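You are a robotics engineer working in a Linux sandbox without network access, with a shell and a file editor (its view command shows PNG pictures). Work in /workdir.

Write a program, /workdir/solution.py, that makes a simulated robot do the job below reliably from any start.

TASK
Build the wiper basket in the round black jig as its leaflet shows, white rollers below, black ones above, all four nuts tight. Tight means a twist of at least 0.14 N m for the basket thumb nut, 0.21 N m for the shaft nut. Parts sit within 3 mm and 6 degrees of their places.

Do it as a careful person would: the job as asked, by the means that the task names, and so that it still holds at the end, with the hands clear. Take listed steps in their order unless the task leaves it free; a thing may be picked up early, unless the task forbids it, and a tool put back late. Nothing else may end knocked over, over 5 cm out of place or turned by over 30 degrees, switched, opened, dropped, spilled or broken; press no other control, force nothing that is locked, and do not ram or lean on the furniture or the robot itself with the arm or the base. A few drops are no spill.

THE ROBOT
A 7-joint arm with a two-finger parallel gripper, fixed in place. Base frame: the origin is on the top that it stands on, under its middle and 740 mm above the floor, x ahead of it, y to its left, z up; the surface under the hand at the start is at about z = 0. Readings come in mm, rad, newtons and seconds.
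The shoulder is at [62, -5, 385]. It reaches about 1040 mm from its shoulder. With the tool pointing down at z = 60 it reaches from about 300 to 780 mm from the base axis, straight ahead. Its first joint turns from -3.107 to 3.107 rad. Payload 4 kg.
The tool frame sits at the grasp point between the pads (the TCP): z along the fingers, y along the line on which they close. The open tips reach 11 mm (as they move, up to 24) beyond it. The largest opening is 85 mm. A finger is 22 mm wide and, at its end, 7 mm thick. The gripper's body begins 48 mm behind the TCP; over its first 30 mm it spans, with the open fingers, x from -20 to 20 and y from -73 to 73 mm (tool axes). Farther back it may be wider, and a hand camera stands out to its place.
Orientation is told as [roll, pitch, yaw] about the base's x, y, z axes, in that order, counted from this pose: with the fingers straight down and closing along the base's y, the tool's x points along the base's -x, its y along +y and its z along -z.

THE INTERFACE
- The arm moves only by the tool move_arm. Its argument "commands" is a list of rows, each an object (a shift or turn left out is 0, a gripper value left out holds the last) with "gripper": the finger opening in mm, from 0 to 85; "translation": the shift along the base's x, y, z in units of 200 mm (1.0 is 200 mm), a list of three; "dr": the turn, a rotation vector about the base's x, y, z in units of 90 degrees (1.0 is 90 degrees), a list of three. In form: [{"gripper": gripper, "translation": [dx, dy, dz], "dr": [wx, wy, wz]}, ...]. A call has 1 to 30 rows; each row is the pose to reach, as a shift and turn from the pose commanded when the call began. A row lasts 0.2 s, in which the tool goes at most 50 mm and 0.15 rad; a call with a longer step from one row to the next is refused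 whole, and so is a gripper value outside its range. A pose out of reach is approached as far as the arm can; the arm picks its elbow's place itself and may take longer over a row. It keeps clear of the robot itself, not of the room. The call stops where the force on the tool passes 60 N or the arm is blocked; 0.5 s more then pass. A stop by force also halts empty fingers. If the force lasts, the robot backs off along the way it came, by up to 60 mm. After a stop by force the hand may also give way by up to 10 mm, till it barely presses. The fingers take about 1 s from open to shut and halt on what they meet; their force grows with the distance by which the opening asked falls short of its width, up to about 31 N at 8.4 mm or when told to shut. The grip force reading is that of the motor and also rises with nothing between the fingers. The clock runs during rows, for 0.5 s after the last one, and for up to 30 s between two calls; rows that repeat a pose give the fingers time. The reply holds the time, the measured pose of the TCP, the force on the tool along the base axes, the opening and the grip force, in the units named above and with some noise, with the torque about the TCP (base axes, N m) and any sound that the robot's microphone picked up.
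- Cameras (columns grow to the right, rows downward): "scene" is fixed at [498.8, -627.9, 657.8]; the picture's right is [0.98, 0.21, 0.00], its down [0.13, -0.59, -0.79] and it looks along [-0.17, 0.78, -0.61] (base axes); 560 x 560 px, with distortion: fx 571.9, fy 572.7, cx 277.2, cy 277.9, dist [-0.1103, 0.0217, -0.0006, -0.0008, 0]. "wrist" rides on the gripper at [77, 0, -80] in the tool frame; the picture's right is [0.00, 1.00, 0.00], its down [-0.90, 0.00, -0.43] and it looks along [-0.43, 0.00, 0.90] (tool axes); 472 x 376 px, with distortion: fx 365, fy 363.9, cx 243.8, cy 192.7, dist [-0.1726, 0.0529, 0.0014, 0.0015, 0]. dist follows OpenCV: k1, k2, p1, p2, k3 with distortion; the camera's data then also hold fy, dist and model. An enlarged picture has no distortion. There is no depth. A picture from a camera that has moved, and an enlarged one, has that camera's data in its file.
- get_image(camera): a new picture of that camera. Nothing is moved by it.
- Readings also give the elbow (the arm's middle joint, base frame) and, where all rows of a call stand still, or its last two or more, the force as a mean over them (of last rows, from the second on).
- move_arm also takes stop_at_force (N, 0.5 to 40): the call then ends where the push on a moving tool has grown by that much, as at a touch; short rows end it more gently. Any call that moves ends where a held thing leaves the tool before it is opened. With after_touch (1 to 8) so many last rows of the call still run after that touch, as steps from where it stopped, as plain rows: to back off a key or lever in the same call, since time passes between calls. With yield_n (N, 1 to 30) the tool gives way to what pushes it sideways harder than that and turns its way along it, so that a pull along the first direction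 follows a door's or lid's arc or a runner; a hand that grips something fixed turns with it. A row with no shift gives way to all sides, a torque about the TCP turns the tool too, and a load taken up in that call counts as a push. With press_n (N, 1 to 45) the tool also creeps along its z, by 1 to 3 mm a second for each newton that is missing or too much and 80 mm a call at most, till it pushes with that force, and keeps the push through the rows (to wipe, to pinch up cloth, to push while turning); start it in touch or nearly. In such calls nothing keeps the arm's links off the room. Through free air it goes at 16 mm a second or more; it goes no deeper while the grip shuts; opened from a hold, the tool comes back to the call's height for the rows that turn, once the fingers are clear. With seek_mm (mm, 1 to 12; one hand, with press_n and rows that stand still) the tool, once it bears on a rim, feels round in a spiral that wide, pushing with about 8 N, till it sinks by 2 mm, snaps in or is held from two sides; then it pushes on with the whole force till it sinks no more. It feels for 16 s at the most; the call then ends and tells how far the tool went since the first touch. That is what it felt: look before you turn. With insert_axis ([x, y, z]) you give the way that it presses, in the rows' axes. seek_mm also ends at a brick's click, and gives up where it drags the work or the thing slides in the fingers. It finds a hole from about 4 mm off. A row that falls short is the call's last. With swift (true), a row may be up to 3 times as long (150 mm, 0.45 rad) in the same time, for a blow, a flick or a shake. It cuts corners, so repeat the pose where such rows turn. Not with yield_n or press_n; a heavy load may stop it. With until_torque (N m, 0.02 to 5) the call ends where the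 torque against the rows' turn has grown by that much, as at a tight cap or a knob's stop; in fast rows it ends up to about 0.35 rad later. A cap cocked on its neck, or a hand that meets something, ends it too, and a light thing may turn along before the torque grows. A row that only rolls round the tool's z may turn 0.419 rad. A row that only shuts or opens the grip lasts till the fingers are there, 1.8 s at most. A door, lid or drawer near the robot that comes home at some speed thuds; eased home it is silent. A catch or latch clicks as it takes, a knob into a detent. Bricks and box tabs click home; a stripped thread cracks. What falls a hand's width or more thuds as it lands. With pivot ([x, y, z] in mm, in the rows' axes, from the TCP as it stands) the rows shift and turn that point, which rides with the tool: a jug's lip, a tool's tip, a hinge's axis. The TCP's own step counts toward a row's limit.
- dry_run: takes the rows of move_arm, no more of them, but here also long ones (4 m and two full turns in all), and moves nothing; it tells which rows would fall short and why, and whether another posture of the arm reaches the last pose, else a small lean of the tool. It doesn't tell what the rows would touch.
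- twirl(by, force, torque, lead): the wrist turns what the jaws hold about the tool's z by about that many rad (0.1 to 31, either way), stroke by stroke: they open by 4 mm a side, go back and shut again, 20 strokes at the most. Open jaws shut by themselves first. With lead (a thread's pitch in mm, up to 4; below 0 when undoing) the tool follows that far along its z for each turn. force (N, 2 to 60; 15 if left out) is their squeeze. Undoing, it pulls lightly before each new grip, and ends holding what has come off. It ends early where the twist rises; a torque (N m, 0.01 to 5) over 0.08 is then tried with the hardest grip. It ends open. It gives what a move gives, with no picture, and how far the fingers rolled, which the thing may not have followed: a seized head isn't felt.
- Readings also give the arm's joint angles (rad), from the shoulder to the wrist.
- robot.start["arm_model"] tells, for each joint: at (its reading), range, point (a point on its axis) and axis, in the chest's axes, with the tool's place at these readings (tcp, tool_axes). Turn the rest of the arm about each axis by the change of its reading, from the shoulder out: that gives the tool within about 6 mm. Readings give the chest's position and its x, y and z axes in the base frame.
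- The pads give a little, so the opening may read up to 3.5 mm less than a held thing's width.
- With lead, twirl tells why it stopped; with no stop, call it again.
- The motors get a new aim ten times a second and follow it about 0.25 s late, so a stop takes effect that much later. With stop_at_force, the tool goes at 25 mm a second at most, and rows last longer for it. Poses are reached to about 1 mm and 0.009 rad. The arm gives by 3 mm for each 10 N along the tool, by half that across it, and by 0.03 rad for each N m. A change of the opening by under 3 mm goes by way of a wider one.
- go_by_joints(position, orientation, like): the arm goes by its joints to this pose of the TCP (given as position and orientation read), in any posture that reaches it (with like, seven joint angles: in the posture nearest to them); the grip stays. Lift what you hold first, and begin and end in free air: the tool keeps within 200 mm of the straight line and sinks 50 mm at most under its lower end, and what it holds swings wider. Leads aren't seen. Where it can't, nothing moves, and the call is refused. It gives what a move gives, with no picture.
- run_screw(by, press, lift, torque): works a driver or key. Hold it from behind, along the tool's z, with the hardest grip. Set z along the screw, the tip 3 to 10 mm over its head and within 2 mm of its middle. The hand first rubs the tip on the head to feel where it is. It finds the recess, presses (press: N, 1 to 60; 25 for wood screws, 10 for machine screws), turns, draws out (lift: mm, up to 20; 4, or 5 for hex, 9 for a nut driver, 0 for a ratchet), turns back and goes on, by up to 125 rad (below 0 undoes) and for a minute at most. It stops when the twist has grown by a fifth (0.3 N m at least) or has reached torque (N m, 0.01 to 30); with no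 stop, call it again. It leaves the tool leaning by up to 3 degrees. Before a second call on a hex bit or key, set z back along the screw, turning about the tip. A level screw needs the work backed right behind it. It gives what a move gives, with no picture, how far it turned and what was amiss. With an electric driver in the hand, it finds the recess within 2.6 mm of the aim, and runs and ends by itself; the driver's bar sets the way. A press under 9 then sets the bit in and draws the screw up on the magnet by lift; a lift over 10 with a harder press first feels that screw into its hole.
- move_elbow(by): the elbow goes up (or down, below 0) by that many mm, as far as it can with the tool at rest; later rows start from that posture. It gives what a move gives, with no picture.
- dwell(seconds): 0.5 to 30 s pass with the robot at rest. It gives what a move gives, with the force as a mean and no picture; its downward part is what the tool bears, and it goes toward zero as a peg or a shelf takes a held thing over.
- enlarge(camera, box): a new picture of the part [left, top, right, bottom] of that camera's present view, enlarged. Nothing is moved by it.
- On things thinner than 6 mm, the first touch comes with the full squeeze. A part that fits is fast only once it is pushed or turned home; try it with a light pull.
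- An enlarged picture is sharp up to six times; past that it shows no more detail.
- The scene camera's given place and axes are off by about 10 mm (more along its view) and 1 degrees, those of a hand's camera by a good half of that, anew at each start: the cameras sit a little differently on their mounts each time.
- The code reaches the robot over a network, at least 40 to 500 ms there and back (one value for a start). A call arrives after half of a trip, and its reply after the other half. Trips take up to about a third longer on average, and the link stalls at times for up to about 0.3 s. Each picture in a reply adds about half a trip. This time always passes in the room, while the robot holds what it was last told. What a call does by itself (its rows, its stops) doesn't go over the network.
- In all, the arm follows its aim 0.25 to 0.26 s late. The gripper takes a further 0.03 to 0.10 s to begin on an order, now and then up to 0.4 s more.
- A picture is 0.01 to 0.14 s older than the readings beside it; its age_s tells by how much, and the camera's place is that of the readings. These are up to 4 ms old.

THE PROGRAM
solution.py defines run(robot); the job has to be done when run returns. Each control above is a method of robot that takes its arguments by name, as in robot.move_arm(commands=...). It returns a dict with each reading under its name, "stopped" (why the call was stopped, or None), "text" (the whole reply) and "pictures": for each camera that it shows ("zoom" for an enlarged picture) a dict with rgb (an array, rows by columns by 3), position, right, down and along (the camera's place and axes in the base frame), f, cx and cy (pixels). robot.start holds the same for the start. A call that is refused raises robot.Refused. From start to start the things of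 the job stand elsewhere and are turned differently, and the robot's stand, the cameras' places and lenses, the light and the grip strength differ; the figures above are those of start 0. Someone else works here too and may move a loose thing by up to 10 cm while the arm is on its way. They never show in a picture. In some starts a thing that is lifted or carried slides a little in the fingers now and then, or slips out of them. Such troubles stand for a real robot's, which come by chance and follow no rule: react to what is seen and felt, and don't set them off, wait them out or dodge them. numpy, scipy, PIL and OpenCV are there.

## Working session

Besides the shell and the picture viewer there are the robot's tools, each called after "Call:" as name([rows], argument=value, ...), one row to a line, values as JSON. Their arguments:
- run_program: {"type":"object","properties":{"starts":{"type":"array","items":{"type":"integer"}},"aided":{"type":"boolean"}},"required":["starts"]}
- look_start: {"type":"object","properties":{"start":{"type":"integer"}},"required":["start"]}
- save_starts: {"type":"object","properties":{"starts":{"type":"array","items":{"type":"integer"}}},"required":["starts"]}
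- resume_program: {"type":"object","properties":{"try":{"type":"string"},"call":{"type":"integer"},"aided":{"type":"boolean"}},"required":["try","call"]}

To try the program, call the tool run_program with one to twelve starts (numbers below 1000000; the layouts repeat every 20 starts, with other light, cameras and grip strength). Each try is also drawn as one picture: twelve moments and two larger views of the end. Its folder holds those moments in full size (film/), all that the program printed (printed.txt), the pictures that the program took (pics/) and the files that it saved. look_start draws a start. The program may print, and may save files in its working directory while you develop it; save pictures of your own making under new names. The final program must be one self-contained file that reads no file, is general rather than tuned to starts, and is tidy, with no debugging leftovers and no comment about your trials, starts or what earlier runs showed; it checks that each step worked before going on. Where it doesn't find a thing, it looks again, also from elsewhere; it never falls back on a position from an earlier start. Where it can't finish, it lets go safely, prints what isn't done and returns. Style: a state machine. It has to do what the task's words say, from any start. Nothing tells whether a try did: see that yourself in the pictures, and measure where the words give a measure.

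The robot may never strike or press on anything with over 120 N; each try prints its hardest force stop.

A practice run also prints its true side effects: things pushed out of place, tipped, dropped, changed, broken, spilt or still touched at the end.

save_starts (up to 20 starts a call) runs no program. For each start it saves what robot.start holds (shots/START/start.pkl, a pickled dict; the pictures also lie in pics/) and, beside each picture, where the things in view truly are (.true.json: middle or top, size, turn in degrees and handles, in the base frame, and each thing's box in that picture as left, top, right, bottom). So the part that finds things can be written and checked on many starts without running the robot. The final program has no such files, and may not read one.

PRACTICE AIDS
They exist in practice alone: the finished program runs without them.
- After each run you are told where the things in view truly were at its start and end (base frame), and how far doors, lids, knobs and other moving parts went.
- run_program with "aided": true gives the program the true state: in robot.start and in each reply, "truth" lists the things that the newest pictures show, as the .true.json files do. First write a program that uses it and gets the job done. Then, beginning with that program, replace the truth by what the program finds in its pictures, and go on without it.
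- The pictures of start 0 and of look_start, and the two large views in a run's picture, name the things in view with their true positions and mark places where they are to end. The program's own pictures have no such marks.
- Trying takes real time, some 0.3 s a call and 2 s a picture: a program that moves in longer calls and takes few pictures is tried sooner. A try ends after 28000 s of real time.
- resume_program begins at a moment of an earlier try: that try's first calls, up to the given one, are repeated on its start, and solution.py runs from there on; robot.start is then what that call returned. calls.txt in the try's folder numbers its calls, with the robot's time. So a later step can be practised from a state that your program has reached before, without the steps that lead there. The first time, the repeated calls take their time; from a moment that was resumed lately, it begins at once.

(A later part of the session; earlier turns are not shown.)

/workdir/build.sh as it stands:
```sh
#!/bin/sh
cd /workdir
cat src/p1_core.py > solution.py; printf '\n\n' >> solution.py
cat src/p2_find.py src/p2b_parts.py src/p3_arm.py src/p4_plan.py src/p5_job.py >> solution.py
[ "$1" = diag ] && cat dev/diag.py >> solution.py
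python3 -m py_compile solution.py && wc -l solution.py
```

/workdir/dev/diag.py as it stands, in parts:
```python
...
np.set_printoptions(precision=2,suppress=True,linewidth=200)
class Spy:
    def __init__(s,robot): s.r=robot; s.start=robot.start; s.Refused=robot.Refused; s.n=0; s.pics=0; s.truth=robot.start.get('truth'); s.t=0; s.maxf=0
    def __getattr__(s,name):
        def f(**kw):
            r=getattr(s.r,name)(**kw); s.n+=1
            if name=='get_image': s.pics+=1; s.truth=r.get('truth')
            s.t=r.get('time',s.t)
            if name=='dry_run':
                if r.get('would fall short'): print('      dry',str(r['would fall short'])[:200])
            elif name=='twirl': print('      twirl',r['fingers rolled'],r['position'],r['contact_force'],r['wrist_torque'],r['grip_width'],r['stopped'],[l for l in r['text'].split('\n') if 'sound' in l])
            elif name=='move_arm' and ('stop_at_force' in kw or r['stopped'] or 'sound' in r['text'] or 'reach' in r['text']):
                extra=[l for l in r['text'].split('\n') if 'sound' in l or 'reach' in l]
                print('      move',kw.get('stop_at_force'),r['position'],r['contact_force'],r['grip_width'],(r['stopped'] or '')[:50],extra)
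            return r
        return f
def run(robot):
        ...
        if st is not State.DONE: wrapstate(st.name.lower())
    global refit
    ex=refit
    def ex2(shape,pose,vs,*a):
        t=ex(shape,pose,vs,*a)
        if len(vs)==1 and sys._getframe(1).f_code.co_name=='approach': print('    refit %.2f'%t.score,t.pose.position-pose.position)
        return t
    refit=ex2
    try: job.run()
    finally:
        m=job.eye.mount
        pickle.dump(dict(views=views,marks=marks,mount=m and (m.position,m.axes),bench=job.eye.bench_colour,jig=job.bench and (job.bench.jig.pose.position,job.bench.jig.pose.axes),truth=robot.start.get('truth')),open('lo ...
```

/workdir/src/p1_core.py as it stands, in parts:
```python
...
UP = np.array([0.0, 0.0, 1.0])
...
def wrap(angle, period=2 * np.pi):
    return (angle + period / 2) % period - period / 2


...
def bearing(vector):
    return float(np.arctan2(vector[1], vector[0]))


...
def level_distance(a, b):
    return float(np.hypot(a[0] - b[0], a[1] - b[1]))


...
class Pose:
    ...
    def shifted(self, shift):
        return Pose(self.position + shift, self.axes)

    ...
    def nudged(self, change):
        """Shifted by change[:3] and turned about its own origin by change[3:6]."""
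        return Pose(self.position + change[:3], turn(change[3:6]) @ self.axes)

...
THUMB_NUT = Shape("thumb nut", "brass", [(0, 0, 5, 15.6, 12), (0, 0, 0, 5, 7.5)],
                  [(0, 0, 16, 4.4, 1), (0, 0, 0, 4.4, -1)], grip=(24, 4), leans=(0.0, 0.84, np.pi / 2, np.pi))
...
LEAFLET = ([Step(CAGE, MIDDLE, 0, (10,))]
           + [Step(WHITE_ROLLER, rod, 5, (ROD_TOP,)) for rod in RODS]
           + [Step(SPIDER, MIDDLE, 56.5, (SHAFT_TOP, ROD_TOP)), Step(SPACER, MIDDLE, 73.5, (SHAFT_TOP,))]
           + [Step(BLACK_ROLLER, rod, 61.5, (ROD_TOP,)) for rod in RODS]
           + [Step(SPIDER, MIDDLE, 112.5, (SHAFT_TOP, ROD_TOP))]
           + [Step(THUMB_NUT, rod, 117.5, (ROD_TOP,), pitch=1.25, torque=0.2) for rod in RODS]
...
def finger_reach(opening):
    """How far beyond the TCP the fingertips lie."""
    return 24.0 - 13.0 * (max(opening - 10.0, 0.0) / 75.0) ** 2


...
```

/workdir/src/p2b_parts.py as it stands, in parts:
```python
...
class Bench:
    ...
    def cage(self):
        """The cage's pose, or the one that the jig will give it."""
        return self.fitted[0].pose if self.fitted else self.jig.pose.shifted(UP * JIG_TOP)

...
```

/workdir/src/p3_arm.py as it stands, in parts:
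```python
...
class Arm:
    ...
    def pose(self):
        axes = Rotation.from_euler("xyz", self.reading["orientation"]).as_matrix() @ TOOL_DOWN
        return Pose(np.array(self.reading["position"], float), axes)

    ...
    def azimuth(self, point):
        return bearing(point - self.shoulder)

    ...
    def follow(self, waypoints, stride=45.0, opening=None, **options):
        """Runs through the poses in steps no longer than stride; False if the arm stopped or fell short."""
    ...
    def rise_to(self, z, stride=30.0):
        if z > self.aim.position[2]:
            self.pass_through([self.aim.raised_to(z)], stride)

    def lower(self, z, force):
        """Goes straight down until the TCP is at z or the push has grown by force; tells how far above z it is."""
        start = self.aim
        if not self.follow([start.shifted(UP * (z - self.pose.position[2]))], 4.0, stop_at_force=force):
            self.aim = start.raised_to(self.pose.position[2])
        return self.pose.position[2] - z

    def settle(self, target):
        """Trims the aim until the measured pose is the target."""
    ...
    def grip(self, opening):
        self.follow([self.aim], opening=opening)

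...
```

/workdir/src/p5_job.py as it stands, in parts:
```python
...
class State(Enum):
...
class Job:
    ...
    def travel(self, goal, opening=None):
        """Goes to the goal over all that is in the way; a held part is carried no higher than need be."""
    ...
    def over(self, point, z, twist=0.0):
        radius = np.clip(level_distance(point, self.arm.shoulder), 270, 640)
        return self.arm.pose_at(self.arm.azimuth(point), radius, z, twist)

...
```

```bash
cd /workdir && python3 - <<'EOF'
s=open('dev/diag.py').read()
s=s.replace('''    try: job.run()
''','''    def audit():
        arm,bench=job.arm,job.bench
        for step in [x for x in LEAFLET if x.pitch]:
            seat=bench.seat(step); w,tips=step.shape.grip
            out=bearing(seat.position-bench.cage.position) if step.shape is THUMB_NUT else arm.azimuth(seat.position)
            tw=wrap(out-arm.azimuth(seat.position),np.pi)
            tool=job.over(seat.position,seat.position[2]+tips+finger_reach(w)+1,tw)
            job.travel(tool.shifted(UP*45),w+10); arm.lower(tool.position[2],6); arm.settle(tool); arm.grip(0)
            y0=arm.pose.yaw; row=[]
            for k in range(14):
                arm.follow([arm.aim.nudged(np.r_[0,0,0,0,0,-0.012])]*3)
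                tq=arm.reading['wrist_torque'][2]; row.append('%.3f:%.2f'%(wrap(arm.pose.yaw-y0),tq))
                if abs(tq)>step.torque*1.25: break
            print('audit',step.shape.name,arm.opening,' '.join(row))
            arm.grip(w+10); arm.rise_to(arm.pose.position[2]+50,12)
        job.target=bench.fitted.pop(); state=State.TAKE_OFF
        while state is not State.DONE: state=getattr(job,state.name.lower())()
    try:
        job.run()
        if AUDIT and not job.steps_left and level_distance(job.bench.jig.pose.position,(474,165))<15: audit()
''').replace('class Spy:','AUDIT=True\nclass Spy:')
open('dev/diag.py','w').write(s)
EOF
./build.sh diag
```

```text
1575 solution.py
```

Call:
run_program(starts=[19,0,1,2], aided=true)

```text
start 19: the program ran to its end; ended at 1545 s after 702 calls; force stops 0; side effects: wb nut0 on the floor; picture: runs/012_start19/film.png
truly, at the start (base frame, mm): rod cage middle [774.0, 254.0, 77.0], turned -128.0 degrees; steel spider middle [520.0, 356.0, 9.0], turned -146.0 degrees; steel spider middle [685.0, 150.0, 9.0], turned -126.0 degrees; white wiper roller middle [346.0, 16.0, 25.0], turned -90.0 degrees; white wiper roller middle [380.0, 51.0, 25.0], turned 138.0 degrees; white wiper roller middle [463.0, -60.0, 33.0], turned 27.0 degrees; black wiper roller middle [258.0, -128.0, 25.0], turned 75.0 degrees; black wiper roller middle [559.0, 244.0, 25.0], turned -52.0 degrees; black wiper roller middle [333.0, -148.0, 25.0], turned 148.0 degrees; spacer tube middle [437.0, -137.0, 19.0], turned 40.0 degrees; spreader dish middle [550.0, 45.0, 7.0], turned -65.0 degrees; basket thumb nut middle [589.0, 299.0, 8.0], turned -46.0 degrees; basket thumb nut middle [440.0, 275.0, 8.0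], turned 123.0 degrees; basket thumb nut middle [219.0, 109.0, 8.0], turned -139.0 degrees; shaft nut middle [395.0, 216.0, 13.0], turned -130.0 degrees; wiper basket leaflet middle [698.0, -95.0, 133.0], turned -136.0 degrees
truly, at the end (base frame, mm): rod cage middle [483.0, 155.0, 85.0], turned -135.0 degrees; steel spider middle [483.0, 154.0, 129.0], turned -135.0 degrees; steel spider middle [483.0, 155.0, 73.0], turned -135.0 degrees; white wiper roller middle [486.0, 210.0, 38.0], turned -164.0 degrees; white wiper roller middle [509.0, 129.0, 38.0], turned -102.0 degrees; white wiper roller middle [428.0, 151.0, 38.0], turned 101.0 degrees; black wiper roller middle [428.0, 150.0, 94.0], turned 92.0 degrees; black wiper roller middle [509.0, 129.0, 94.0], turned -50.0 degrees; black wiper roller middle [487.0, 209.0, 94.0], turned -59.0 degrees; spacer tube middle [475.0, 163.0, 101.0], turned 92.0 degrees; spreader dish middle [550.0, 45.0, 7.0], turned -65.0 degrees; basket thumb nut middle [508.0, 129.0, 134.0], turned 95.0 degrees; basket thumb nut middle [487.0, 209.0, 134.0], turned 129.0 degrees; shaft nut middle [395.0, 216.0, 13.0], turned -130.0 degrees; roller peg stand middle [400.0, -67.0, 11.0], turned -135.0 degrees; wiper basket leaflet middle [698.0, -95.0, 133.0], turned -136.0 degrees
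]
[1082s real 1838 call 556 pic 126] choose
    thumb nut [302.47 219.23   7.8 ] 
[1082s real 1838 call 556 pic 126] approach
    refit 0.39 [ 2.86 -1.16 -0.  ]
    plan r 328 z 27.5 twist 0.00 tilt 0.00 0.00 cost 0
[1087s real 1843 call 560 pic 127] grasp
      move 8 [305.6, 218.4, 25.9] [1.0, -1.3, -0.2] 42.3  []
    held [-0.23  0.01 27.2 ] axis [  -0.19   -0.18 -100.  ] 1.00 w 23.9
[1096s real 1850 call 565 pic 127] inspect
    plan r 475 z 152.4 twist 0.84 tilt 0.00 -0.00 cost 0
    held [ 0.93  0.47 26.92] axis [   0.19   -0.1  -100.  ] 0.92 w 23.9
[1096s real 1853 call 567 pic 128] align
    held [ 0.81  0.67 26.97] axis [   0.67   -0.09 -100.  ] 0.85 w 23.9
    cage [-0.26  0.33] -0.008 0.53
[1104s real 1862 call 571 pic 129] insert
      move 5 [485.6, 208.7, 159.7] [-1.8, 0.3, 0.6] 23.4 stopped in row 3: the force on the tool changed by []
[1105s real 1866 call 572 pic 129] tighten
      twirl 17.104 [486.9, 209.8, 157.4] [-0.2, 0.1, -0.3] [0.02, 0.0, -0.04] 36.8 None []
      twirl 15.708 [487.2, 209.7, 154.4] [0.0, 0.2, 1.2] [-0.04, 0.04, 0.0] 36.5 None []
      twirl 4.538 [487.5, 209.4, 154.8] [0.4, -0.1, -0.2] [-0.01, 0.01, 0.01] 35.2 the twist at the wrist rose to the torque asked for []
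[1277s real 2202 call 576 pic 129] confirm
fitted: thumb nut
    truth [('white w', 38.0, 0), ('white w', 38.0, 0), ('black w', 94.0, 0), ('black w', 94.0, 0), ('black w', 94.0, 0), ('spacer ', 101.0, 0), ('basket ', 134.0, 0), ('basket ', 134.0, 0)]
[1282s real 2209 call 580 pic 131] choose
[1282s real 2209 call 580 pic 131] survey
    spreade 0.89 [551  46   6] | shaft n 0.71 [396 217  13]
[1319s real 2262 call 604 pic 142] choose
[1319s real 2262 call 604 pic 142] survey
    spreade 0.84 [551  46   6] | shaft n 0.69 [396 216  13]
[1371s real 2333 call 628 pic 153] choose
[1371s real 2333 call 628 pic 153] survey
    spreade 0.81 [551  46   6] | shaft n 0.69 [396 217  13]
[1432s real 2408 call 653 pic 164] choose
[1432s real 2408 call 653 pic 164] survey
    spreade 0.88 [551  46   6] | shaft n 0.68 [396 217  13]
[1485s real 2466 call 677 pic 175] choose
[1485s real 2466 call 677 pic 175] survey
    spreade 0.85 [551  46   6] | shaft n 0.72 [396 217  13]
[1533s real 2524 call 701 pic 186] choose
[1533s real 2524 call 701 pic 186] survey
no thumb nut is to be found
    spreade 0.85 [551  46   6] | shaft n 0.72 [396 217  13]
[1533s real 2524 call 701 pic 186] give_up
[1533s real 2524 call 701 pic 186] withdraw
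Not done: thumb nut, spreader dish, shaft nut

start 0: the program ran to its end; ended at 472 s after 304 calls; force stops 0; side effects: none; picture: runs/012_start0/film.png
truly, at the start (base frame, mm): rod cage middle [170.0, 320.0, 77.0], turned 156.0 degrees; steel spider middle [181.0, 107.0, 9.0], turned 130.0 degrees; steel spider middle [284.0, 219.0, 9.0], turned -77.0 degrees; white wiper roller middle [581.0, -160.0, 25.0], turned 26.0 degrees; white wiper roller middle [448.0, -87.0, 25.0], turned 50.0 degrees; white wiper roller middle [352.0, -225.0, 25.0], turned 58.0 degrees; black wiper roller middle [412.0, -19.0, 25.0], turned 111.0 degrees; black wiper roller middle [643.0, 23.0, 25.0], turned -17.0 degrees; black wiper roller middle [398.0, 132.0, 25.0], turned -124.0 degrees; spacer tube middle [435.0, 76.0, 19.0], turned 40.0 degrees; spreader dish middle [451.0, 172.0, 7.0], turned 120.0 degrees; basket thumb nut middle [333.0, 132.0, 8.0], turned -61.0 degrees; basket thumb nut middle [407.0, -139.0, 8.0], turned -140.0 degrees; basket thumb nut middle [324.0, -124.0, 8.0], turned 166.0 degrees; shaft nut middle [281.0, -77.0, 13.0], turned -34.0 degrees; roller peg stand middle [562.0, -25.0, 11.0], turned -45.0 degrees
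truly, at the end (base frame, mm): rod cage middle [321.0, 52.0, 85.0], turned 74.0 degrees; steel spider middle [181.0, 107.0, 9.0], turned 130.0 degrees; steel spider middle [284.0, 219.0, 9.0], turned -77.0 degrees; white wiper roller middle [581.0, -160.0, 25.0], turned 26.0 degrees; white wiper roller middle [367.0, 82.0, 38.0], turned 79.0 degrees; white wiper roller middle [353.0, -233.0, 25.0], turned -19.0 degrees; black wiper roller middle [412.0, -19.0, 25.0], turned 111.0 degrees; black wiper roller middle [643.0, 23.0, 25.0], turned -17.0 degrees; black wiper roller middle [398.0, 132.0, 25.0], turned -124.0 degrees; spacer tube middle [435.0, 76.0, 19.0], turned 40.0 degrees; spreader dish middle [451.0, 172.0, 7.0], turned 120.0 degrees; basket thumb nut middle [333.0, 132.0, 8.0], turned -61.0 degrees; basket thumb nut middle [407.0, -139.0, 8.0], turned -140.0 degrees; basket thumb nut middle [324.0, -124.0, 8.0], turned 166.0 degrees; shaft nut middle [281.0, -77.0, 13.0], turned -34.0 degrees; bleed screw middle [646.0, -244.0, 26.0], turned -45.0 degrees
 23.3
[374s real 638 call 234 pic 48] inspect
    held [-0.48 -0.14 55.74] axis [  -0.48   -0.   -100.  ] 0.80 w 23.3
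[374s real 642 call 235 pic 49] set_down
      move 3 [352.3, -232.5, 56.5] [0.8, 0.2, 0.6] 23.3 stopped in row 3: the force on the tool changed by []
[386s real 660 call 242 pic 50] choose
    white roller [ 352.13 -231.97   25.  ] 
[386s real 660 call 242 pic 50] approach
    refit 0.82 [-0.42 -0.66  0.03]
    plan r 373 z 56.6 twist -0.00 tilt 0.00 0.00 cost 0
[388s real 666 call 246 pic 51] grasp
      move 8 [351.7, -233.3, 55.8] [-0.6, 0.3, -0.1] 42.4  []
    held [ 0.18  0.07 56.37] axis [  -0.23   -0.21 -100.  ] 1.00 w 23.4
[401s real 680 call 254 pic 51] inspect
    held [-0.12 -0.13 55.94] axis [ -1.01  -0.11 -99.99] 0.83 w 23.4
[401s real 685 call 255 pic 52] set_down
      move 3 [351.8, -232.6, 56.3] [0.0, -0.2, 1.0] 23.4 stopped in row 3: the force on the tool changed by []
[413s real 704 call 262 pic 53] choose
    white roller [ 351.61 -231.95   25.  ] 
[413s real 704 call 262 pic 53] approach
    refit 0.79 [-0.05 -0.85  0.02]
    plan r 373 z 56.6 twist -0.00 tilt 0.00 0.00 cost 0
[416s real 710 call 266 pic 54] grasp
      move 8 [351.5, -233.4, 55.8] [-0.1, 0.6, -0.3] 42.2  []
    held [-0.11  0.01 56.88] axis [   0.21   -0.02 -100.  ] 1.00 w 23.8
[428s real 724 call 273 pic 54] inspect
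    held [-0.18 -0.05 56.07] axis [ -1.6   -0.1  -99.99] 0.83 w 23.8
[428s real 729 call 274 pic 55] set_down
      move 3 [352.5, -232.8, 56.2] [0.0, 0.6, 0.4] 23.8 stopped in row 3: the force on the tool changed by []
[440s real 751 call 281 pic 56] choose
    white roller [ 352.08 -232.14   25.  ] 
[440s real 751 call 281 pic 56] approach
    refit 0.86 [-0.05 -0.98  0.02]
    plan r 374 z 56.6 twist -0.00 tilt 0.00 0.00 cost 0
[442s real 756 call 285 pic 57] grasp
      move 8 [352.3, -233.9, 56.7] [0.3, 0.1, -0.4] 41.4  []
    held [-0.1   0.18 57.38] axis [   0.29   -0.56 -100.  ] 1.00 w 23.9
[457s real 773 call 295 pic 57] inspect
    held [-0.56 -0.02 56.87] axis [  -0.56   -0.51 -100.  ] 0.82 w 23.9
[457s real 777 call 296 pic 58] set_down
      move 3 [353.0, -233.0, 57.2] [0.0, 0.7, 0.6] 23.9 stopped in row 3: the force on the tool changed by []
[469s real 796 call 303 pic 59] choose
[469s real 796 call 303 pic 59] give_up
[469s real 796 call 303 pic 59] withdraw
Not done: white roller, white roller, spider, spacer tube, black roller, black roller, black roller, spider, thumb nut, thumb nut, thumb nut, spreader dish, shaft nut

start 1: the program ran to its end; ended at 777 s after 382 calls; force stops 0; side effects: none; picture: runs/012_start1/film.png
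truly, at the start (base frame, mm): rod cage middle [794.0, 239.0, 77.0], turned -157.0 degrees; steel spider middle [675.0, 352.0, 9.0], turned 12.0 degrees; steel spider middle [719.0, 121.0, 9.0], turned -141.0 degrees; white wiper roller middle [328.0, -110.0, 25.0], turned -51.0 degrees; white wiper roller middle [576.0, 171.0, 33.0], turned -61.0 degrees; white wiper roller middle [263.0, 183.0, 25.0], turned -52.0 degrees; black wiper roller middle [497.0, 130.0, 33.0], turned -162.0 degrees; black wiper roller middle [625.0, 116.0, 12.0], turned -119.0 degrees; black wiper roller middle [430.0, 1.0, 25.0], turned 82.0 degrees; spacer tube middle [387.0, 176.0, 19.0], turned -90.0 degrees; spreader dish middle [646.0, 38.0, 7.0], turned -117.0 degrees; basket thumb nut middle [352.0, 220.0, 8.0], turned -110.0 degrees; basket thumb nut middle [422.0, 211.0, 8.0], turned -166.0 degrees; basket thumb nut middle [510.0, 71.0, 8.0], turned -50.0 degrees; shaft nut middle [353.0, -42.0, 13.0], turned 143.0 degrees; roller peg stand middle [470.0, -67.0, 11.0], turned -135.0 degrees
truly, at the end (base frame, mm): rod cage middle [553.0, 154.0, 85.0], turned -135.0 degrees; steel spider middle [675.0, 352.0, 9.0], turned 12.0 degrees; steel spider middle [553.0, 154.0, 73.0], turned -135.0 degrees; white wiper roller middle [498.0, 150.0, 38.0], turned -12.0 degrees; white wiper roller middle [579.0, 128.0, 38.0], turned -95.0 degrees; white wiper roller middle [557.0, 208.0, 38.0], turned -66.0 degrees; black wiper roller middle [579.0, 128.0, 94.0], turned 178.0 degrees; black wiper roller middle [625.0, 116.0, 12.0], turned -119.0 degrees; black wiper roller middle [557.0, 208.0, 94.0], turned 150.0 degrees; spacer tube middle [545.0, 162.0, 101.0], turned -105.0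 degrees; spreader dish middle [646.0, 38.0, 7.0], turned -117.0 degrees; basket thumb nut middle [352.0, 220.0, 8.0], turned -110.0 degrees; basket thumb nut middle [422.0, 211.0, 8.0], turned -166.0 degrees; basket thumb nut middle [510.0, 71.0, 8.0], turned -50.0 degrees; shaft nut middle [353.0, -42.0, 13.0], turned 143.0 degrees; vacuum manifold leaflet middle [314.0, -568.0, 133.0], turned -135.0 degrees
5.9, 332.6] [0.0, -0.3, 0.3] 64.2  ['out of reach, approached as far as the arm can: row 3 (row 3: joint 6 at its end (1 is at the shoulder); short by 6.0 mm and 0.017 rad)']
approach: the arm did not get there (out of reach)
[766s real 1177 call 372 pic 85] recover
[766s real 1177 call 372 pic 85] choose
    black roller [ 278.9  -365.21   20.03] 
[766s real 1177 call 372 pic 85] approach
      move None [375.7, -378.0, 333.8] [-0.8, 0.2, 0.1] 64.2  ['out of reach, approached as far as the arm can: row 3 (row 3: joint 6 at its end (1 is at the shoulder); short by 6.0 mm and 0.017 rad)']
approach: the arm did not get there (out of reach)
[768s real 1180 call 374 pic 85] recover
[768s real 1180 call 374 pic 85] choose
    black roller [ 278.9  -365.21   20.03] 
[768s real 1180 call 374 pic 85] approach
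      move None [372.9, -380.3, 334.5] [-0.3, -0.1, 0.1] 64.2  ['out of reach, approached as far as the arm can: row 3 (row 3: joint 6 at its end (1 is at the shoulder); short by 5.0 mm and 0.017 rad)']
approach: the arm did not get there (out of reach)
[770s real 1183 call 376 pic 85] recover
[770s real 1183 call 376 pic 85] choose
    black roller [ 278.9  -365.21   20.03] 
[770s real 1183 call 376 pic 85] approach
      move None [369.6, -381.8, 334.3] [-0.4, 1.0, 0.3] 64.2  ['out of reach, approached as far as the arm can: row 3 (row 3: joint 6 at its end (1 is at the shoulder); short by 5.0 mm and 0.017 rad)']
approach: the arm did not get there (out of reach)
[772s real 1186 call 378 pic 85] recover
[772s real 1186 call 378 pic 85] choose
    black roller [ 278.9  -365.21   20.03] 
[772s real 1186 call 378 pic 85] approach
      move None [367.7, -383.9, 335.4] [0.4, 0.6, 0.3] 64.2  ['out of reach, approached as far as the arm can: row 3 (row 3: joint 6 at its end (1 is at the shoulder); short by 5.0 mm and 0.017 rad)']
approach: the arm did not get there (out of reach)
[775s real 1190 call 380 pic 85] recover
[775s real 1190 call 380 pic 85] choose
    black roller [ 278.9  -365.21   20.03] 
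[775s real 1190 call 380 pic 85] approach
      move None [366.3, -384.7, 335.3] [-0.6, 0.6, -0.6] 64.2  ['out of reach, approached as far as the arm can: row 3 (row 3: joint 6 at its end (1 is at the shoulder); short by 6.0 mm and 0.017 rad)']
approach: the arm did not get there (out of reach)
[777s real 1193 call 382 pic 85] give_up
[777s real 1193 call 382 pic 85] withdraw
Not done: black roller, spider, thumb nut, thumb nut, thumb nut, spreader dish, shaft nut

start 2: the program ran to its end; ended at 506 s after 349 calls; force stops 0; side effects: none; picture: runs/012_start2/film.png
truly, at the start (base frame, mm): rod cage middle [346.0, 770.0, 77.0], turned -167.0 degrees; steel spider middle [208.0, 623.0, 9.0], turned 137.0 degrees; steel spider middle [402.0, 591.0, 9.0], turned 31.0 degrees; white wiper roller middle [307.0, 396.0, 12.0], turned -165.0 degrees; white wiper roller middle [249.0, 355.0, 25.0], turned -42.0 degrees; white wiper roller middle [221.0, 199.0, 25.0], turned -119.0 degrees; black wiper roller middle [290.0, 292.0, 25.0], turned 56.0 degrees; black wiper roller middle [271.0, 399.0, 12.0], turned -17.0 degrees; black wiper roller middle [120.0, 351.0, 25.0], turned -37.0 degrees; spacer tube middle [171.0, 214.0, 19.0], turned -2.0 degrees; spreader dish middle [417.0, 464.0, 7.0], turned -82.0 degrees; basket thumb nut middle [467.0, 353.0, 8.0], turned 19.0 degrees; basket thumb nut middle [395.0, 175.0, 8.0], turned -172.0 degrees; basket thumb nut middle [163.0, 469.0, 8.0], turned 24.0 degrees; shaft nut middle [412.0, 393.0, 13.0], turned -22.0 degrees
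truly, at the end (base frame, mm): rod cage middle [282.0, 500.0, 85.0], turned -90.0 degrees; steel spider middle [208.0, 623.0, 9.0], turned 137.0 degrees; steel spider middle [402.0, 591.0, 9.0], turned 31.0 degrees; white wiper roller middle [208.0, 329.0, 12.0], turned 90.0 degrees; white wiper roller middle [319.0, 501.0, 38.0], turned -64.0 degrees; white wiper roller middle [247.0, 542.0, 38.0], turned -64.0 degrees; black wiper roller middle [290.0, 292.0, 25.0], turned 56.0 degrees; black wiper roller middle [266.0, 401.0, 12.0], turned -18.0 degrees; black wiper roller middle [120.0, 351.0, 25.0], turned -37.0 degrees; spacer tube middle [171.0, 214.0, 19.0], turned -2.0 degrees; spreader dish middle [417.0, 464.0, 7.0], turned -82.0 degrees; basket thumb nut middle [467.0, 353.0, 8.0], turned 19.0 degrees; basket thumb nut middle [395.0, 175.0, 8.0], turned -172.0 degrees; basket thumb nut middle [163.0, 469.0, 8.0], turned 24.0 degrees; shaft nut middle [412.0, 393.0, 13.0], turned -22.0 degrees; roller peg stand middle [380.0, 285.0, 11.0], turned -90.0 degrees
0.8, 0.1] 42.5  []
    held [16.77 -0.02 34.47] axis [-75.29   0.07 -65.82] 1.00 w 23.1
[436s real 770 call 289 pic 66] inspect
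    held [15.2   0.26 33.93] axis [-75.4   -0.05 -65.69] 0.97 w 23.1
[436s real 771 call 290 pic 67] set_down
      move 3 [198.4, 329.3, 26.9] [-0.4, -0.6, 0.4] 23.1 stopped in row 3: the force on the tool changed by []
[444s real 788 call 297 pic 68] choose
    white roller [207.14 329.02  12.  ] 
[444s real 788 call 297 pic 68] approach
    refit 0.82 [ 1.03  0.16 -0.02]
    plan r 357 z 26.9 twist -1.17 tilt -0.66 -0.28 cost 43
[447s real 793 call 301 pic 69] grasp
      move 8 [198.2, 329.9, 26.6] [0.1, -0.3, 0.2] 42.4  []
    held [16.96 -0.01 34.84] axis [-75.39   0.03 -65.69] 1.00 w 23.4
[456s real 803 call 307 pic 69] inspect
    held [15.37  0.26 34.31] axis [-75.37  -0.11 -65.73] 0.95 w 23.4
[456s real 805 call 308 pic 70] set_down
      move 3 [197.1, 329.0, 27.0] [0.6, 0.0, 1.3] 23.4  []
[464s real 821 call 315 pic 71] choose
    white roller [206.21 328.64  12.  ] 
[464s real 821 call 315 pic 71] approach
    refit 0.78 [ 1.25  0.34 -0.01]
    plan r 356 z 26.9 twist -1.18 tilt -0.67 -0.28 cost 43
[467s real 825 call 319 pic 72] grasp
      move 8 [197.6, 329.0, 27.2] [-0.4, -0.5, -0.5] 42.6  []
    held [16.21 -0.1  34.4 ] axis [-75.27   0.31 -65.84] 1.00 w 23.3
[474s real 834 call 323 pic 72] inspect
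    held [14.81  0.14 34.04] axis [-75.41   0.29 -65.68] 0.96 w 23.3
[474s real 835 call 324 pic 73] set_down
      move 3 [198.0, 329.1, 27.4] [-0.2, -0.1, 0.6] 23.3 stopped in row 3: the force on the tool changed by []
[482s real 849 call 331 pic 74] choose
    white roller [206.56 328.73  12.  ] 
[482s real 849 call 331 pic 74] approach
    refit 0.82 [ 1.43  0.45 -0.01]
    plan r 357 z 26.9 twist -1.18 tilt -0.66 -0.28 cost 43
[485s real 854 call 335 pic 75] grasp
      move 8 [197.7, 330.0, 27.2] [-0.2, 0.2, 0.1] 42.3  []
    held [16.53  0.11 34.54] axis [-75.27  -0.34 -65.84] 1.00 w 23.1
[494s real 866 call 340 pic 75] inspect
    held [14.99  0.21 33.92] axis [-75.49  -0.35 -65.59] 0.96 w 23.1
[494s real 868 call 341 pic 76] set_down
      move 3 [198.3, 328.7, 27.2] [0.3, 0.3, -0.4] 23.1 stopped in row 3: the force on the tool changed by []
[502s real 885 call 348 pic 77] choose
[502s real 885 call 348 pic 77] give_up
[502s real 885 call 348 pic 77] withdraw
Not done: white roller, spider, spacer tube, black roller, black roller, black roller, spider, thumb nut, thumb nut, thumb nut, spreader dish, shaft nut
```

```bash
cd /workdir; grep -n "" runs/012_start19/printed.txt | sed -n '150,260p' | cut -c1-240
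```

```text
150:[435s real 769 call 246 pic 60] confirm
151:fitted: black roller
152:    truth [('rod cag', 85.0, 0), ('steel s', 73.0, 1), ('white w', 38.0, 0), ('white w', 38.0, 0), ('white w', 38.0, 0), ('black w', 93.0, 1), ('spacer ', 101.0, 1)]
153:[440s real 778 call 250 pic 62] choose
154:    black roller [ 333.54 -147.73   24.98] 
155:[440s real 778 call 250 pic 62] approach
156:    refit 0.74 [-0.47 -0.06 -0.01]
157:    plan r 310 z 56.5 twist -1.47 tilt 0.00 0.00 cost 0
158:[449s real 790 call 255 pic 63] grasp
159:      move 8 [333.0, -147.7, 55.9] [0.4, 0.3, 1.0] 42.2  []
160:    held [ 0.39  0.65 55.92] axis [ -0.9   -1.98 -99.98] 1.00 w 23.7
161:[457s real 799 call 259 pic 63] inspect
162:    plan r 476 z 125.5 twist 0.33 tilt 0.01 0.00 cost 0
163:    held [-0.39  0.88 56.  ] axis [  0.11  -1.12 -99.99] 0.97 w 23.7
164:[457s real 803 call 261 pic 64] align
165:    held [-0.3   1.02 56.11] axis [  -0.23   -0.97 -100.  ] 0.77 w 23.7
166:    cage [0.15 0.16] 0.002 0.46
167:[474s real 832 call 270 pic 65] insert
168:      move 6 [487.4, 209.9, 190.4] [0.4, -0.7, 0.5] 23.7 stopped in row 3: the force on the tool changed by []
169:      move 9 [486.7, 210.1, 126.6] [-1.8, -2.0, 0.9] 23.7  []
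170:[482s real 856 call 274 pic 65] confirm
171:fitted: black roller
172:    truth [('rod cag', 85.0, 0), ('steel s', 73.0, 0), ('white w', 38.0, 0), ('white w', 38.0, 0), ('white w', 38.0, 0), ('black w', 94.0, 0), ('black w', 94.0, 0), ('spacer ', 101.0, 0)]
173:[486s real 865 call 278 pic 67] choose
174:    black roller [ 258.84 -128.21   24.98] 
175:[486s real 865 call 278 pic 67] approach
176:    refit 0.76 [-0.03  0.01 -0.01]
177:    plan r 238 z 57.7 twist 0.83 tilt -0.09 0.08 cost 21
178:[493s real 876 call 282 pic 68] grasp
179:      move 8 [260.4, -127.8, 57.2] [0.6, -0.5, -0.3] 42.1  []
180:    held [ 4.66 -0.35 57.68] axis [-10.3    1.06 -99.46] 1.00 w 24.1
181:[506s real 893 call 291 pic 68] inspect
182:    plan r 401 z 126.8 twist 0.13 tilt -0.02 0.11 cost 0
183:    held [ 3.21  0.42 57.27] axis [-11.47   0.58 -99.34] 0.83 w 24.1
184:[506s real 898 call 293 pic 69] align
185:    held [ 3.14  0.51 57.37] axis [-11.66   0.51 -99.32] 0.87 w 24.1
186:    cage [0.35 0.57] -0.002 0.64
187:[518s real 923 call 299 pic 70] insert
188:      move 6 [430.7, 154.4, 190.6] [-1.9, -1.2, 1.4] 24.1 stopped in row 4: the force on the tool changed by []
189:      move 9 [430.5, 152.7, 126.8] [-2.7, -2.1, 1.2] 24.1  []
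190:[526s real 948 call 303 pic 70] confirm
191:fitted: black roller
192:    truth [('steel s', 73.0, 0), ('white w', 38.0, 0), ('white w', 38.0, 0), ('white w', 38.0, 0), ('black w', 94.0, 0), ('black w', 94.0, 0), ('black w', 94.0, 0), ('spacer ', 101.0, 0)]
193:[530s real 956 call 307 pic 72] choose
194:    spider [514.   366.66   8.52] 
195:[530s real 956 call 307 pic 72] approach
196:    refit 0.79 [-0.14 -0.54 -0.04]
197:    plan r 583 z 30.0 twist 0.42 tilt 0.00 0.00 cost 0
198:[535s real 965 call 311 pic 73] grasp
199:      move 8 [514.1, 367.1, 30.2] [-0.2, 0.0, -0.5] 41.6  []
200:    held [ 0.04  0.01 29.82] axis [  -0.04   -0.2  -100.  ] 1.00 w 24.1
201:[544s real 974 call 316 pic 73] inspect
202:    plan r 446 z 150.4 twist 0.92 tilt -0.01 0.01 cost 0
203:    held [-0.86  0.35 29.92] axis [ -1.11  -0.17 -99.99] 0.68 w 24.1
204:[544s real 977 call 318 pic 74] align
205:    held [-0.58  0.44 29.85] axis [ -1.95  -0.26 -99.98] 0.74 w 24.1
206:    cage [0.48 0.68] -0.005 0.67
207:[553s real 991 call 322 pic 75] insert
208:      move 6 [474.0, 165.0, 150.9] [1.6, -2.2, -1.6] 24.1  []
209:[559s real 1003 call 325 pic 75] confirm
210:fitted: spider
211:    truth [('steel s', 73.0, 0), ('white w', 38.0, 0), ('white w', 38.0, 0), ('white w', 38.0, 0), ('black w', 94.0, 0), ('black w', 94.0, 0), ('black w', 94.0, 0), ('spacer ', 101.0, 0)]
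212:[564s real 1011 call 329 pic 77] choose
213:    thumb nut [440.49 275.48   7.72] 
214:[564s real 1011 call 329 pic 77] approach
215:    refit 0.74 [-0.03 -0.17 -0.02]
216:    plan r 469 z 27.4 twist -1.05 tilt 0.00 0.00 cost 0
217:[568s real 1020 call 333 pic 78] grasp
218:      move 8 [440.8, 275.1, 27.0] [-0.2, 0.2, 0.0] 42.3  []
219:    held [-0.34 -0.01 27.1 ] axis [  -0.27    0.17 -100.  ] 1.00 w 23.9
220:[576s real 1028 call 337 pic 78] inspect
221:    plan r 468 z 152.5 twist -1.07 tilt -0.00 0.00 cost 0
222:    held [-1.32  0.28 27.  ] axis [   0.1     0.14 -100.  ] 0.92 w 23.9
223:[576s real 1032 call 339 pic 79] align
224:    held [-1.71  0.61 27.15] axis [ -1.     0.16 -99.99] 0.96 w 23.6
225:    cage [0.18 0.39] -0.007 0.59
226:[583s real 1046 call 342 pic 80] insert
227:      move 5 [511.6, 129.0, 162.4] [-1.1, -0.6, 0.3] 23.6 stopped in row 3: the force on the tool changed by []
228:insert: the thumb nut stopped 10 mm above its seat
229:[585s real 1050 call 343 pic 80] recover
230:[586s real 1052 call 344 pic 80] inspect
231:    held [-1.81  0.72 27.28] axis [ -1.09   0.14 -99.99] 0.96 w 23.6
232:[586s real 1054 call 345 pic 81] set_down
233:      move 3 [617.8, 124.9, 29.0] [0.6, 1.1, -0.2] 23.6  []
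234:[596s real 1063 call 352 pic 82] choose
235:    thumb nut [614.82 123.38   7.8 ] 
236:[596s real 1063 call 352 pic 82] approach
237:    refit 0.38 [ 0.06  0.86 -0.  ]
238:    refit 0.69 [ 3.22  1.5  -0.01]
239:    plan r 572 z 27.5 twist -0.00 tilt 0.00 0.00 cost 0
240:[602s real 1070 call 358 pic 84] grasp
241:      move 8 [617.8, 123.8, 25.7] [1.4, 0.6, 0.3] 42.6  []
242:    held [-0.06  0.   27.51] axis [   0.02   -0.04 -100.  ] 1.00 w 23.4
243:[612s real 1076 call 363 pic 84] inspect
244:    plan r 467 z 152.9 twist -1.07 tilt -0.00 -0.00 cost 0
245:    held [-1.13  0.37 27.36] axis [   0.54   -0.02 -100.  ] 0.94 w 23.4
246:[612s real 1079 call 365 pic 85] align
247:    held [-0.14  0.55 27.27] axis [ -1.14   0.02 -99.99] 0.95 w 23.3
248:    cage [0.03 0.49] -0.007 0.58
249:[623s real 1092 call 372 pic 86] insert
250:      move 5 [508.4, 128.8, 162.2] [-0.6, -0.4, 0.1] 23.3 stopped in row 3: the force on the tool changed by []
251:insert: the thumb nut stopped 9 mm above its seat
252:[624s real 1094 call 373 pic 86] recover
253:[626s real 1097 call 374 pic 86] inspect
254:    held [-2.07  0.69 30.02] axis [ -3.38   0.03 -99.94] 0.93 w 23.3
255:[626s real 1099 call 375 pic 87] set_down
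256:      move 3 [617.5, 125.2, 29.2] [1.1, -0.1, 0.1] 23.3  []
257:[636s real 1109 call 382 pic 88] choose
258:    thumb nut [614.94 123.76   7.8 ] 
259:[636s real 1109 call 382 pic 88] approach
260:    refit 0.89 [ 1.89  1.45 -0.03]
```

```bash
cd /workdir && head -90 runs/012_start0/printed.txt | cut -c1-330
```

```text
[0s real 0 call 0 pic 0] locate_jig
    black r 0.91 [412 -20  25] | spacer  0.91 [435  75  19] | spider 0.88 [189 114   9] | spider 0.87 [272 216   9] | thumb n 0.87 [ 324 -125    8] | black r 0.87 [398 132  25] | black r 0.86 [643  22  25] | thumb n 0.85 [ 407 -140    8] | spreade 0.85 [451 172   6] | thumb n 0.82 [333 131   8] | white r 0.80 [ 581 -160   25] | 
[45s real 143 call 28 pic 13] choose
    rod cage [174.31 329.52  77.12] 
[45s real 143 call 28 pic 13] approach
    refit 0.68 [0.77 0.13 0.03]
    plan r 349 z 140.0 twist 0.00 tilt 0.00 0.00 cost 1
[85s real 180 call 33 pic 14] grasp
      move 8 [174.6, 329.7, 139.0] [-0.1, 0.6, 0.4] 30.3  []
    held [ -0.2   -0.4  140.15] axis [   0.12    0.35 -100.  ] 1.00 w 12.3
[99s real 196 call 41 pic 14] inspect
    plan r 277 z 148.0 twist -0.36 tilt -0.00 0.00 cost 0
    held [ -0.16  -0.6  139.97] axis [   0.07    0.32 -100.  ] 0.73 w 12.3
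[99s real 200 call 43 pic 15] align
    held [  0.27  -0.46 139.67] axis [  -0.27    0.2  -100.  ] 0.79 w 12.3
[115s real 226 call 52 pic 16] insert
      move 6 [332.2, 49.2, 148.3] [-0.9, 0.4, -3.0] 12.3  []
[119s real 233 call 55 pic 16] confirm
fitted: rod cage
    truth [('rod cag', 85.0, 0)]
[123s real 239 call 59 pic 18] choose
    white roller [447.39 -87.86  25.16] 
[123s real 239 call 59 pic 18] approach
    refit 0.63 [-0.27  0.18  0.01]
    plan r 397 z 56.7 twist -0.00 tilt 0.00 0.00 cost 0
[128s real 245 call 63 pic 19] grasp
      move 8 [447.2, -87.8, 55.6] [0.0, -0.1, 0.2] 42.2  []
    held [-0.41  0.01 56.82] axis [   0.67   -0.04 -100.  ] 1.00 w 24.0
[138s real 256 call 68 pic 19] inspect
    plan r 318 z 91.4 twist -0.00 tilt -0.00 0.01 cost 44
    held [-0.7  -0.18 56.38] axis [  -0.83    0.   -100.  ] 0.71 w 24.0
[138s real 262 call 70 pic 20] align
    held [-0.3  -0.22 56.  ] axis [ -1.03  -0.03 -99.99] 0.84 w 24.0
    cage [-0.46 -0.46] 0.001 0.84
[147s real 275 call 73 pic 21] insert
      move 6 [366.5, 82.0, 91.0] [0.8, -0.1, -0.7] 24.0  []
[156s real 288 call 76 pic 21] confirm
fitted: white roller
    truth [('rod cag', 85.0, 0), ('white w', 38.0, 0)]
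[160s real 296 call 80 pic 23] choose
    white roller [ 351.65 -224.98   25.06] 
[160s real 296 call 80 pic 23] approach
    refit 0.83 [-0.24  0.31  0.01]
    plan r 368 z 56.6 twist 0.00 tilt 0.00 0.00 cost 0
[166s real 302 call 84 pic 24] grasp
      move 8 [351.9, -225.0, 57.4] [-0.6, 0.9, 0.3] 42.0  []
    held [-1.37 -0.18 57.32] axis [  2.97   0.56 -99.95] 1.00 w 24.0
[174s real 311 call 88 pic 24] inspect
    held [-0.33 -0.24 56.92] axis [  -0.52    0.35 -100.  ] 0.77 w 24.0
[174s real 314 call 89 pic 25] set_down
      move 3 [353.4, -231.7, 57.5] [0.7, -0.1, -0.2] 24.0 stopped in row 3: the force on the tool changed by []
[186s real 331 call 96 pic 26] choose
    white roller [ 353.29 -231.26   25.  ] 
[186s real 331 call 96 pic 26] approach
    refit 0.83 [-0.2  -0.89  0.02]
    plan r 374 z 56.6 twist -0.00 tilt 0.00 0.00 cost 0
[189s real 336 call 100 pic 27] grasp
      move 8 [353.2, -232.2, 56.4] [0.4, -0.3, 0.9] 41.6  []
    held [-0.12  0.08 56.38] axis [   0.02   -0.24 -100.  ] 1.00 w 24.0
[197s real 346 call 104 pic 27] inspect
    held [-0.9  -0.11 56.03] axis [  -0.68   -0.22 -100.  ] 0.81 w 24.0
[197s real 349 call 105 pic 28] set_down
      move 3 [352.8, -231.9, 56.9] [0.2, 0.6, -0.3] 24.0 stopped in row 3: the force on the tool changed by []
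[208s real 370 call 112 pic 29] choose
    white roller [ 352.16 -230.93   25.  ] 
[208s real 370 call 112 pic 29] approach
    refit 0.81 [-0.16 -1.22  0.02]
    plan r 373 z 56.6 twist -0.00 tilt 0.00 0.00 cost 0
[211s real 375 call 116 pic 30] grasp
      move 8 [352.0, -231.8, 55.9] [0.6, 0.8, 0.1] 41.9  []
    held [ 0.33  0.18 55.88] axis [  -0.13   -0.53 -100.  ] 1.00 w 23.7
[219s real 385 call 120 pic 30] inspect
    held [-0.22 -0.04 55.65] axis [  -0.86   -0.41 -100.  ] 0.85 w 23.7
[219s real 388 call 121 pic 31] set_down
      move 3 [352.3, -231.5, 56.3] [-1.0, 0.0, 0.7] 23.7 stopped in row 3: the force on the tool changed by []
[230s real 405 call 128 pic 32] choose
    white roller [ 351.87 -230.84   25.  ] 
[230s real 405 call 128 pic 32] approach
    refit 0.80 [ 0.02 -0.82  0.02]
    plan r 373 z 56.6 twist -0.00 tilt 0.00 0.00 cost 0
[233s real 410 call 132 pic 33] grasp
      move 8 [352.3, -231.7, 56.0] [0.1, -0.9, -0.6] 41.8  []
    held [-0.35 -0.04 55.98] axis [   0.      0.13 -100.  ] 1.00 w 23.1
[242s real 421 call 136 pic 33] inspect
    held [-1.15 -0.31 55.48] axis [  -0.81    0.28 -100.  ] 0.79 w 23.1
[242s real 425 call 137 pic 34] set_down
      move 3 [352.3, -232.5, 56.0] [-0.8, 0.8, 0.6] 23.1 stopped in row 3: the force on the tool changed by []
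[253s real 443 call 144 pic 35] choose
    white roller [ 351.29 -231.44   25.  ] 
[253s real 443 call 144 pic 35] approach
```

```bash
cd /workdir && grep -n "" runs/012_start19/printed.txt | sed -n '260,375p' | cut -c1-240
```

```text
260:    refit 0.89 [ 1.89  1.45 -0.03]
261:    plan r 570 z 27.5 twist -0.00 tilt 0.00 0.00 cost 0
262:[638s real 1113 call 386 pic 89] grasp
263:      move 8 [617.8, 125.5, 26.7] [-0.2, -0.6, -0.2] 42.4  []
264:    held [ 0.3  -0.01 26.92] axis [  -0.21    0.2  -100.  ] 1.00 w 23.8
265:[652s real 1123 call 396 pic 89] inspect
266:    plan r 467 z 152.2 twist -1.07 tilt -0.01 -0.00 cost 0
267:    held [-0.89  0.31 26.74] axis [   0.53    0.22 -100.  ] 0.94 w 23.8
268:[652s real 1126 call 398 pic 90] align
269:    held [-1.42  0.6  26.91] axis [  -0.44    0.23 -100.  ] 0.95 w 23.8
270:    cage [-0.07  0.14] -0.009 0.39
271:[660s real 1135 call 402 pic 91] insert
272:      move 5 [508.7, 128.7, 159.8] [-1.1, -0.1, 1.0] 23.5 stopped in row 3: the force on the tool changed by []
273:[662s real 1138 call 403 pic 91] tighten
274:      twirl 15.184 [508.3, 128.0, 156.6] [0.7, 0.6, -0.5] [0.0, 0.0, -0.01] 35.2 None []
275:      twirl 15.708 [508.4, 128.3, 153.9] [-1.2, 0.2, -0.7] [-0.01, 0.01, -0.04] 35.2 None []
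276:      twirl 6.51 [508.1, 127.5, 152.6] [-0.5, 0.2, -0.1] [0.01, -0.01, -0.02] 35.2 the twist at the wrist rose to the torque asked for []
277:[842s real 1541 call 407 pic 91] confirm
278:fitted: thumb nut
279:    truth [('white w', 38.0, 0), ('white w', 38.0, 0), ('white w', 38.0, 0), ('black w', 94.0, 0), ('black w', 94.0, 0), ('black w', 94.0, 0), ('spacer ', 101.0, 0), ('basket ', 134.0, 0)]
280:[847s real 1547 call 411 pic 93] choose
281:    thumb nut [589.45 299.7    7.79] 
282:[847s real 1547 call 411 pic 93] approach
283:    refit 0.90 [-0.01 -0.49 -0.02]
284:    plan r 608 z 27.5 twist 0.00 tilt 0.00 0.00 cost 0
285:[851s real 1552 call 415 pic 94] grasp
286:      move 8 [588.6, 299.4, 27.7] [0.7, 0.1, -0.1] 42.3  []
287:    held [ 0.01 -0.   27.63] axis [  -0.14    0.01 -100.  ] 1.00 w 23.1
288:[860s real 1559 call 420 pic 94] inspect
289:    plan r 476 z 152.9 twist 0.84 tilt 0.00 -0.00 cost 0
290:    held [-1.44  0.35 27.4 ] axis [   0.54    0.03 -100.  ] 0.95 w 23.1
291:[860s real 1562 call 422 pic 95] align
292:    held [-2.21  0.6  27.83] axis [  -0.79    0.08 -100.  ] 0.93 w 23.1
293:    cage [-0.17  0.1 ] -0.010 0.49
294:[873s real 1580 call 431 pic 96] insert
295:      move 5 [487.3, 212.6, 163.1] [0.1, -1.0, 0.2] 23.1 stopped in row 3: the force on the tool changed by []
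296:insert: the thumb nut stopped 10 mm above its seat
297:[875s real 1583 call 432 pic 96] recover
298:[876s real 1585 call 433 pic 96] inspect
299:    held [-2.03  0.71 27.9 ] axis [ -3.11   0.1  -99.95] 0.78 w 23.1
300:[876s real 1587 call 434 pic 97] set_down
301:      move 3 [533.4, 294.2, 28.6] [0.2, 0.0, 0.3] 23.1  []
302:[886s real 1598 call 441 pic 98] choose
303:    thumb nut [529.89 291.27   7.8 ] 
304:[886s real 1598 call 441 pic 98] approach
305:    refit 0.37 [-0.02  0.43  0.  ]
306:    refit 0.72 [ 2.47  2.09 -0.01]
307:    plan r 556 z 27.5 twist -0.00 tilt 0.00 0.00 cost 0
308:[892s real 1605 call 447 pic 100] grasp
309:      move 8 [532.6, 293.2, 27.8] [0.6, -0.2, -0.4] 42.4  []
310:    held [-0.   -0.01 27.81] axis [  -0.38    0.15 -100.  ] 1.00 w 23.1
311:[900s real 1612 call 451 pic 100] inspect
312:    held [-3.05  0.31 30.24] axis [  1.34   0.15 -99.99] 0.92 w 23.1
313:[900s real 1614 call 452 pic 101] set_down
314:      move 3 [531.6, 292.8, 28.9] [0.1, -0.2, -0.3] 23.1  []
315:[909s real 1624 call 459 pic 102] choose
316:    thumb nut [529.96 291.1    7.8 ] 
317:[909s real 1624 call 459 pic 102] approach
318:    refit 0.40 [0.01 0.48 0.  ]
319:    refit 0.79 [ 2.48  2.   -0.01]
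320:    plan r 556 z 27.5 twist -0.00 tilt 0.00 0.00 cost 0
321:[915s real 1632 call 465 pic 104] grasp
322:      move 8 [532.9, 293.0, 26.3] [0.4, 0.0, 0.0] 42.4  []
323:    held [ 0.2  -0.01 27.21] axis [  -0.19    0.15 -100.  ] 1.00 w 23.2
324:[925s real 1640 call 470 pic 104] inspect
325:    plan r 476 z 152.6 twist 0.84 tilt 0.00 -0.00 cost 0
326:    held [-0.66  0.44 27.09] axis [   0.44    0.22 -100.  ] 0.90 w 23.2
327:[925s real 1642 call 472 pic 105] align
328:    held [-2.93  0.7  29.6 ] axis [  2.42   0.24 -99.97] 0.89 w 23.2
329:    cage [-0.14  0.29] -0.010 0.53
330:[932s real 1651 call 476 pic 106] insert
331:      move 5 [487.9, 212.7, 162.9] [0.0, 0.0, 0.0] 23.2 stopped in row 3: the force on the tool changed by []
332:[934s real 1655 call 477 pic 106] tighten
333:      twirl 4.538 [488.2, 213.0, 160.1] [0.0, 0.4, -0.4] [-0.01, 0.01, -0.02] 0.1 the grip shut on nothing []
334:[958s real 1692 call 479 pic 106] confirm
335:confirm: the thumb nut is not on its rod
336:[963s real 1698 call 483 pic 108] recover
337:[965s real 1700 call 484 pic 108] choose
338:    thumb nut [219.95 109.43   7.77] 
339:[965s real 1700 call 484 pic 108] approach
340:    refit 0.84 [ 0.09 -0.16  0.  ]
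341:    plan r 197 z 29.5 twist -0.00 tilt 0.00 0.24 cost 27
342:[970s real 1705 call 488 pic 109] grasp
343:      move 8 [222.9, 111.8, 31.1] [-0.3, 0.1, -1.0] 42.0  []
344:    held [ 3.72 -0.   30.01] axis [-23.92   0.08 -97.1 ] 1.00 w 23.6
345:[978s real 1712 call 493 pic 109] inspect
346:    held [ 2.23  0.49 29.82] axis [-22.79   0.03 -97.37] 0.88 w 23.6
347:[978s real 1714 call 494 pic 110] set_down
348:      move 3 [316.2, 199.6, 29.9] [-0.2, -0.1, -0.3] 23.6 stopped in row 3: the force on the tool changed by []
349:[988s real 1728 call 501 pic 111] choose
350:    thumb nut [313.44 195.86   7.8 ] 
351:[988s real 1728 call 501 pic 111] approach
352:    refit 0.93 [ 0.54  1.13 -0.02]
353:    plan r 321 z 27.5 twist -0.00 tilt 0.00 0.00 cost 0
354:[990s real 1732 call 505 pic 112] grasp
355:      move 8 [313.3, 196.2, 27.3] [-0.7, -0.2, 0.2] 42.0  []
356:    held [-0.3   0.   28.32] axis [  -0.48   -0.   -100.  ] 1.00 w 0.1
357:[1004s real 1744 call 514 pic 112] inspect
358:inspect: the thumb nut has slipped out of the fingers
359:[1004s real 1744 call 514 pic 112] recover
360:      move None [313.8, 196.2, 52.4] [0.3, -0.2, 0.4] 0.1 stopped in row 1: the held thing left the tool; th []
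361:recover: the arm did not get there (stopped in row 1: the held thing left the tool; the commanded pose is now the measured one)
362:[1004s real 1745 call 515 pic 112] recover
363:[1006s real 1747 call 516 pic 112] choose
364:[1006s real 1747 call 516 pic 112] survey
365:    spreade 0.89 [552  46   6] | shaft n 0.70 [396 216  13] | thumb n 0.57 [309 205  11] lean0.84
366:[1043s real 1799 call 540 pic 123] choose
367:    thumb nut [308.66 205.39  10.83] 
368:[1043s real 1799 call 540 pic 123] approach
369:    refit 0.82 [-0.03 -0.23 -0.02]
370:    plan r 323 z 27.9 twist 1.46 tilt -0.36 0.04 cost 24
371:[1061s real 1811 call 544 pic 124] grasp
372:      move 8 [304.5, 211.2, 28.1] [-1.2, -0.9, -0.1] 42.4  []
373:    held [-4.27  0.01 25.69] axis [ 45.86  -0.19 -88.86] 1.00 w 23.7
374:[1068s real 1816 call 548 pic 124] inspect
375:    held [-4.12  0.34 25.71] axis [ 45.96  -0.14 -88.81] 0.84 w 23.7
```

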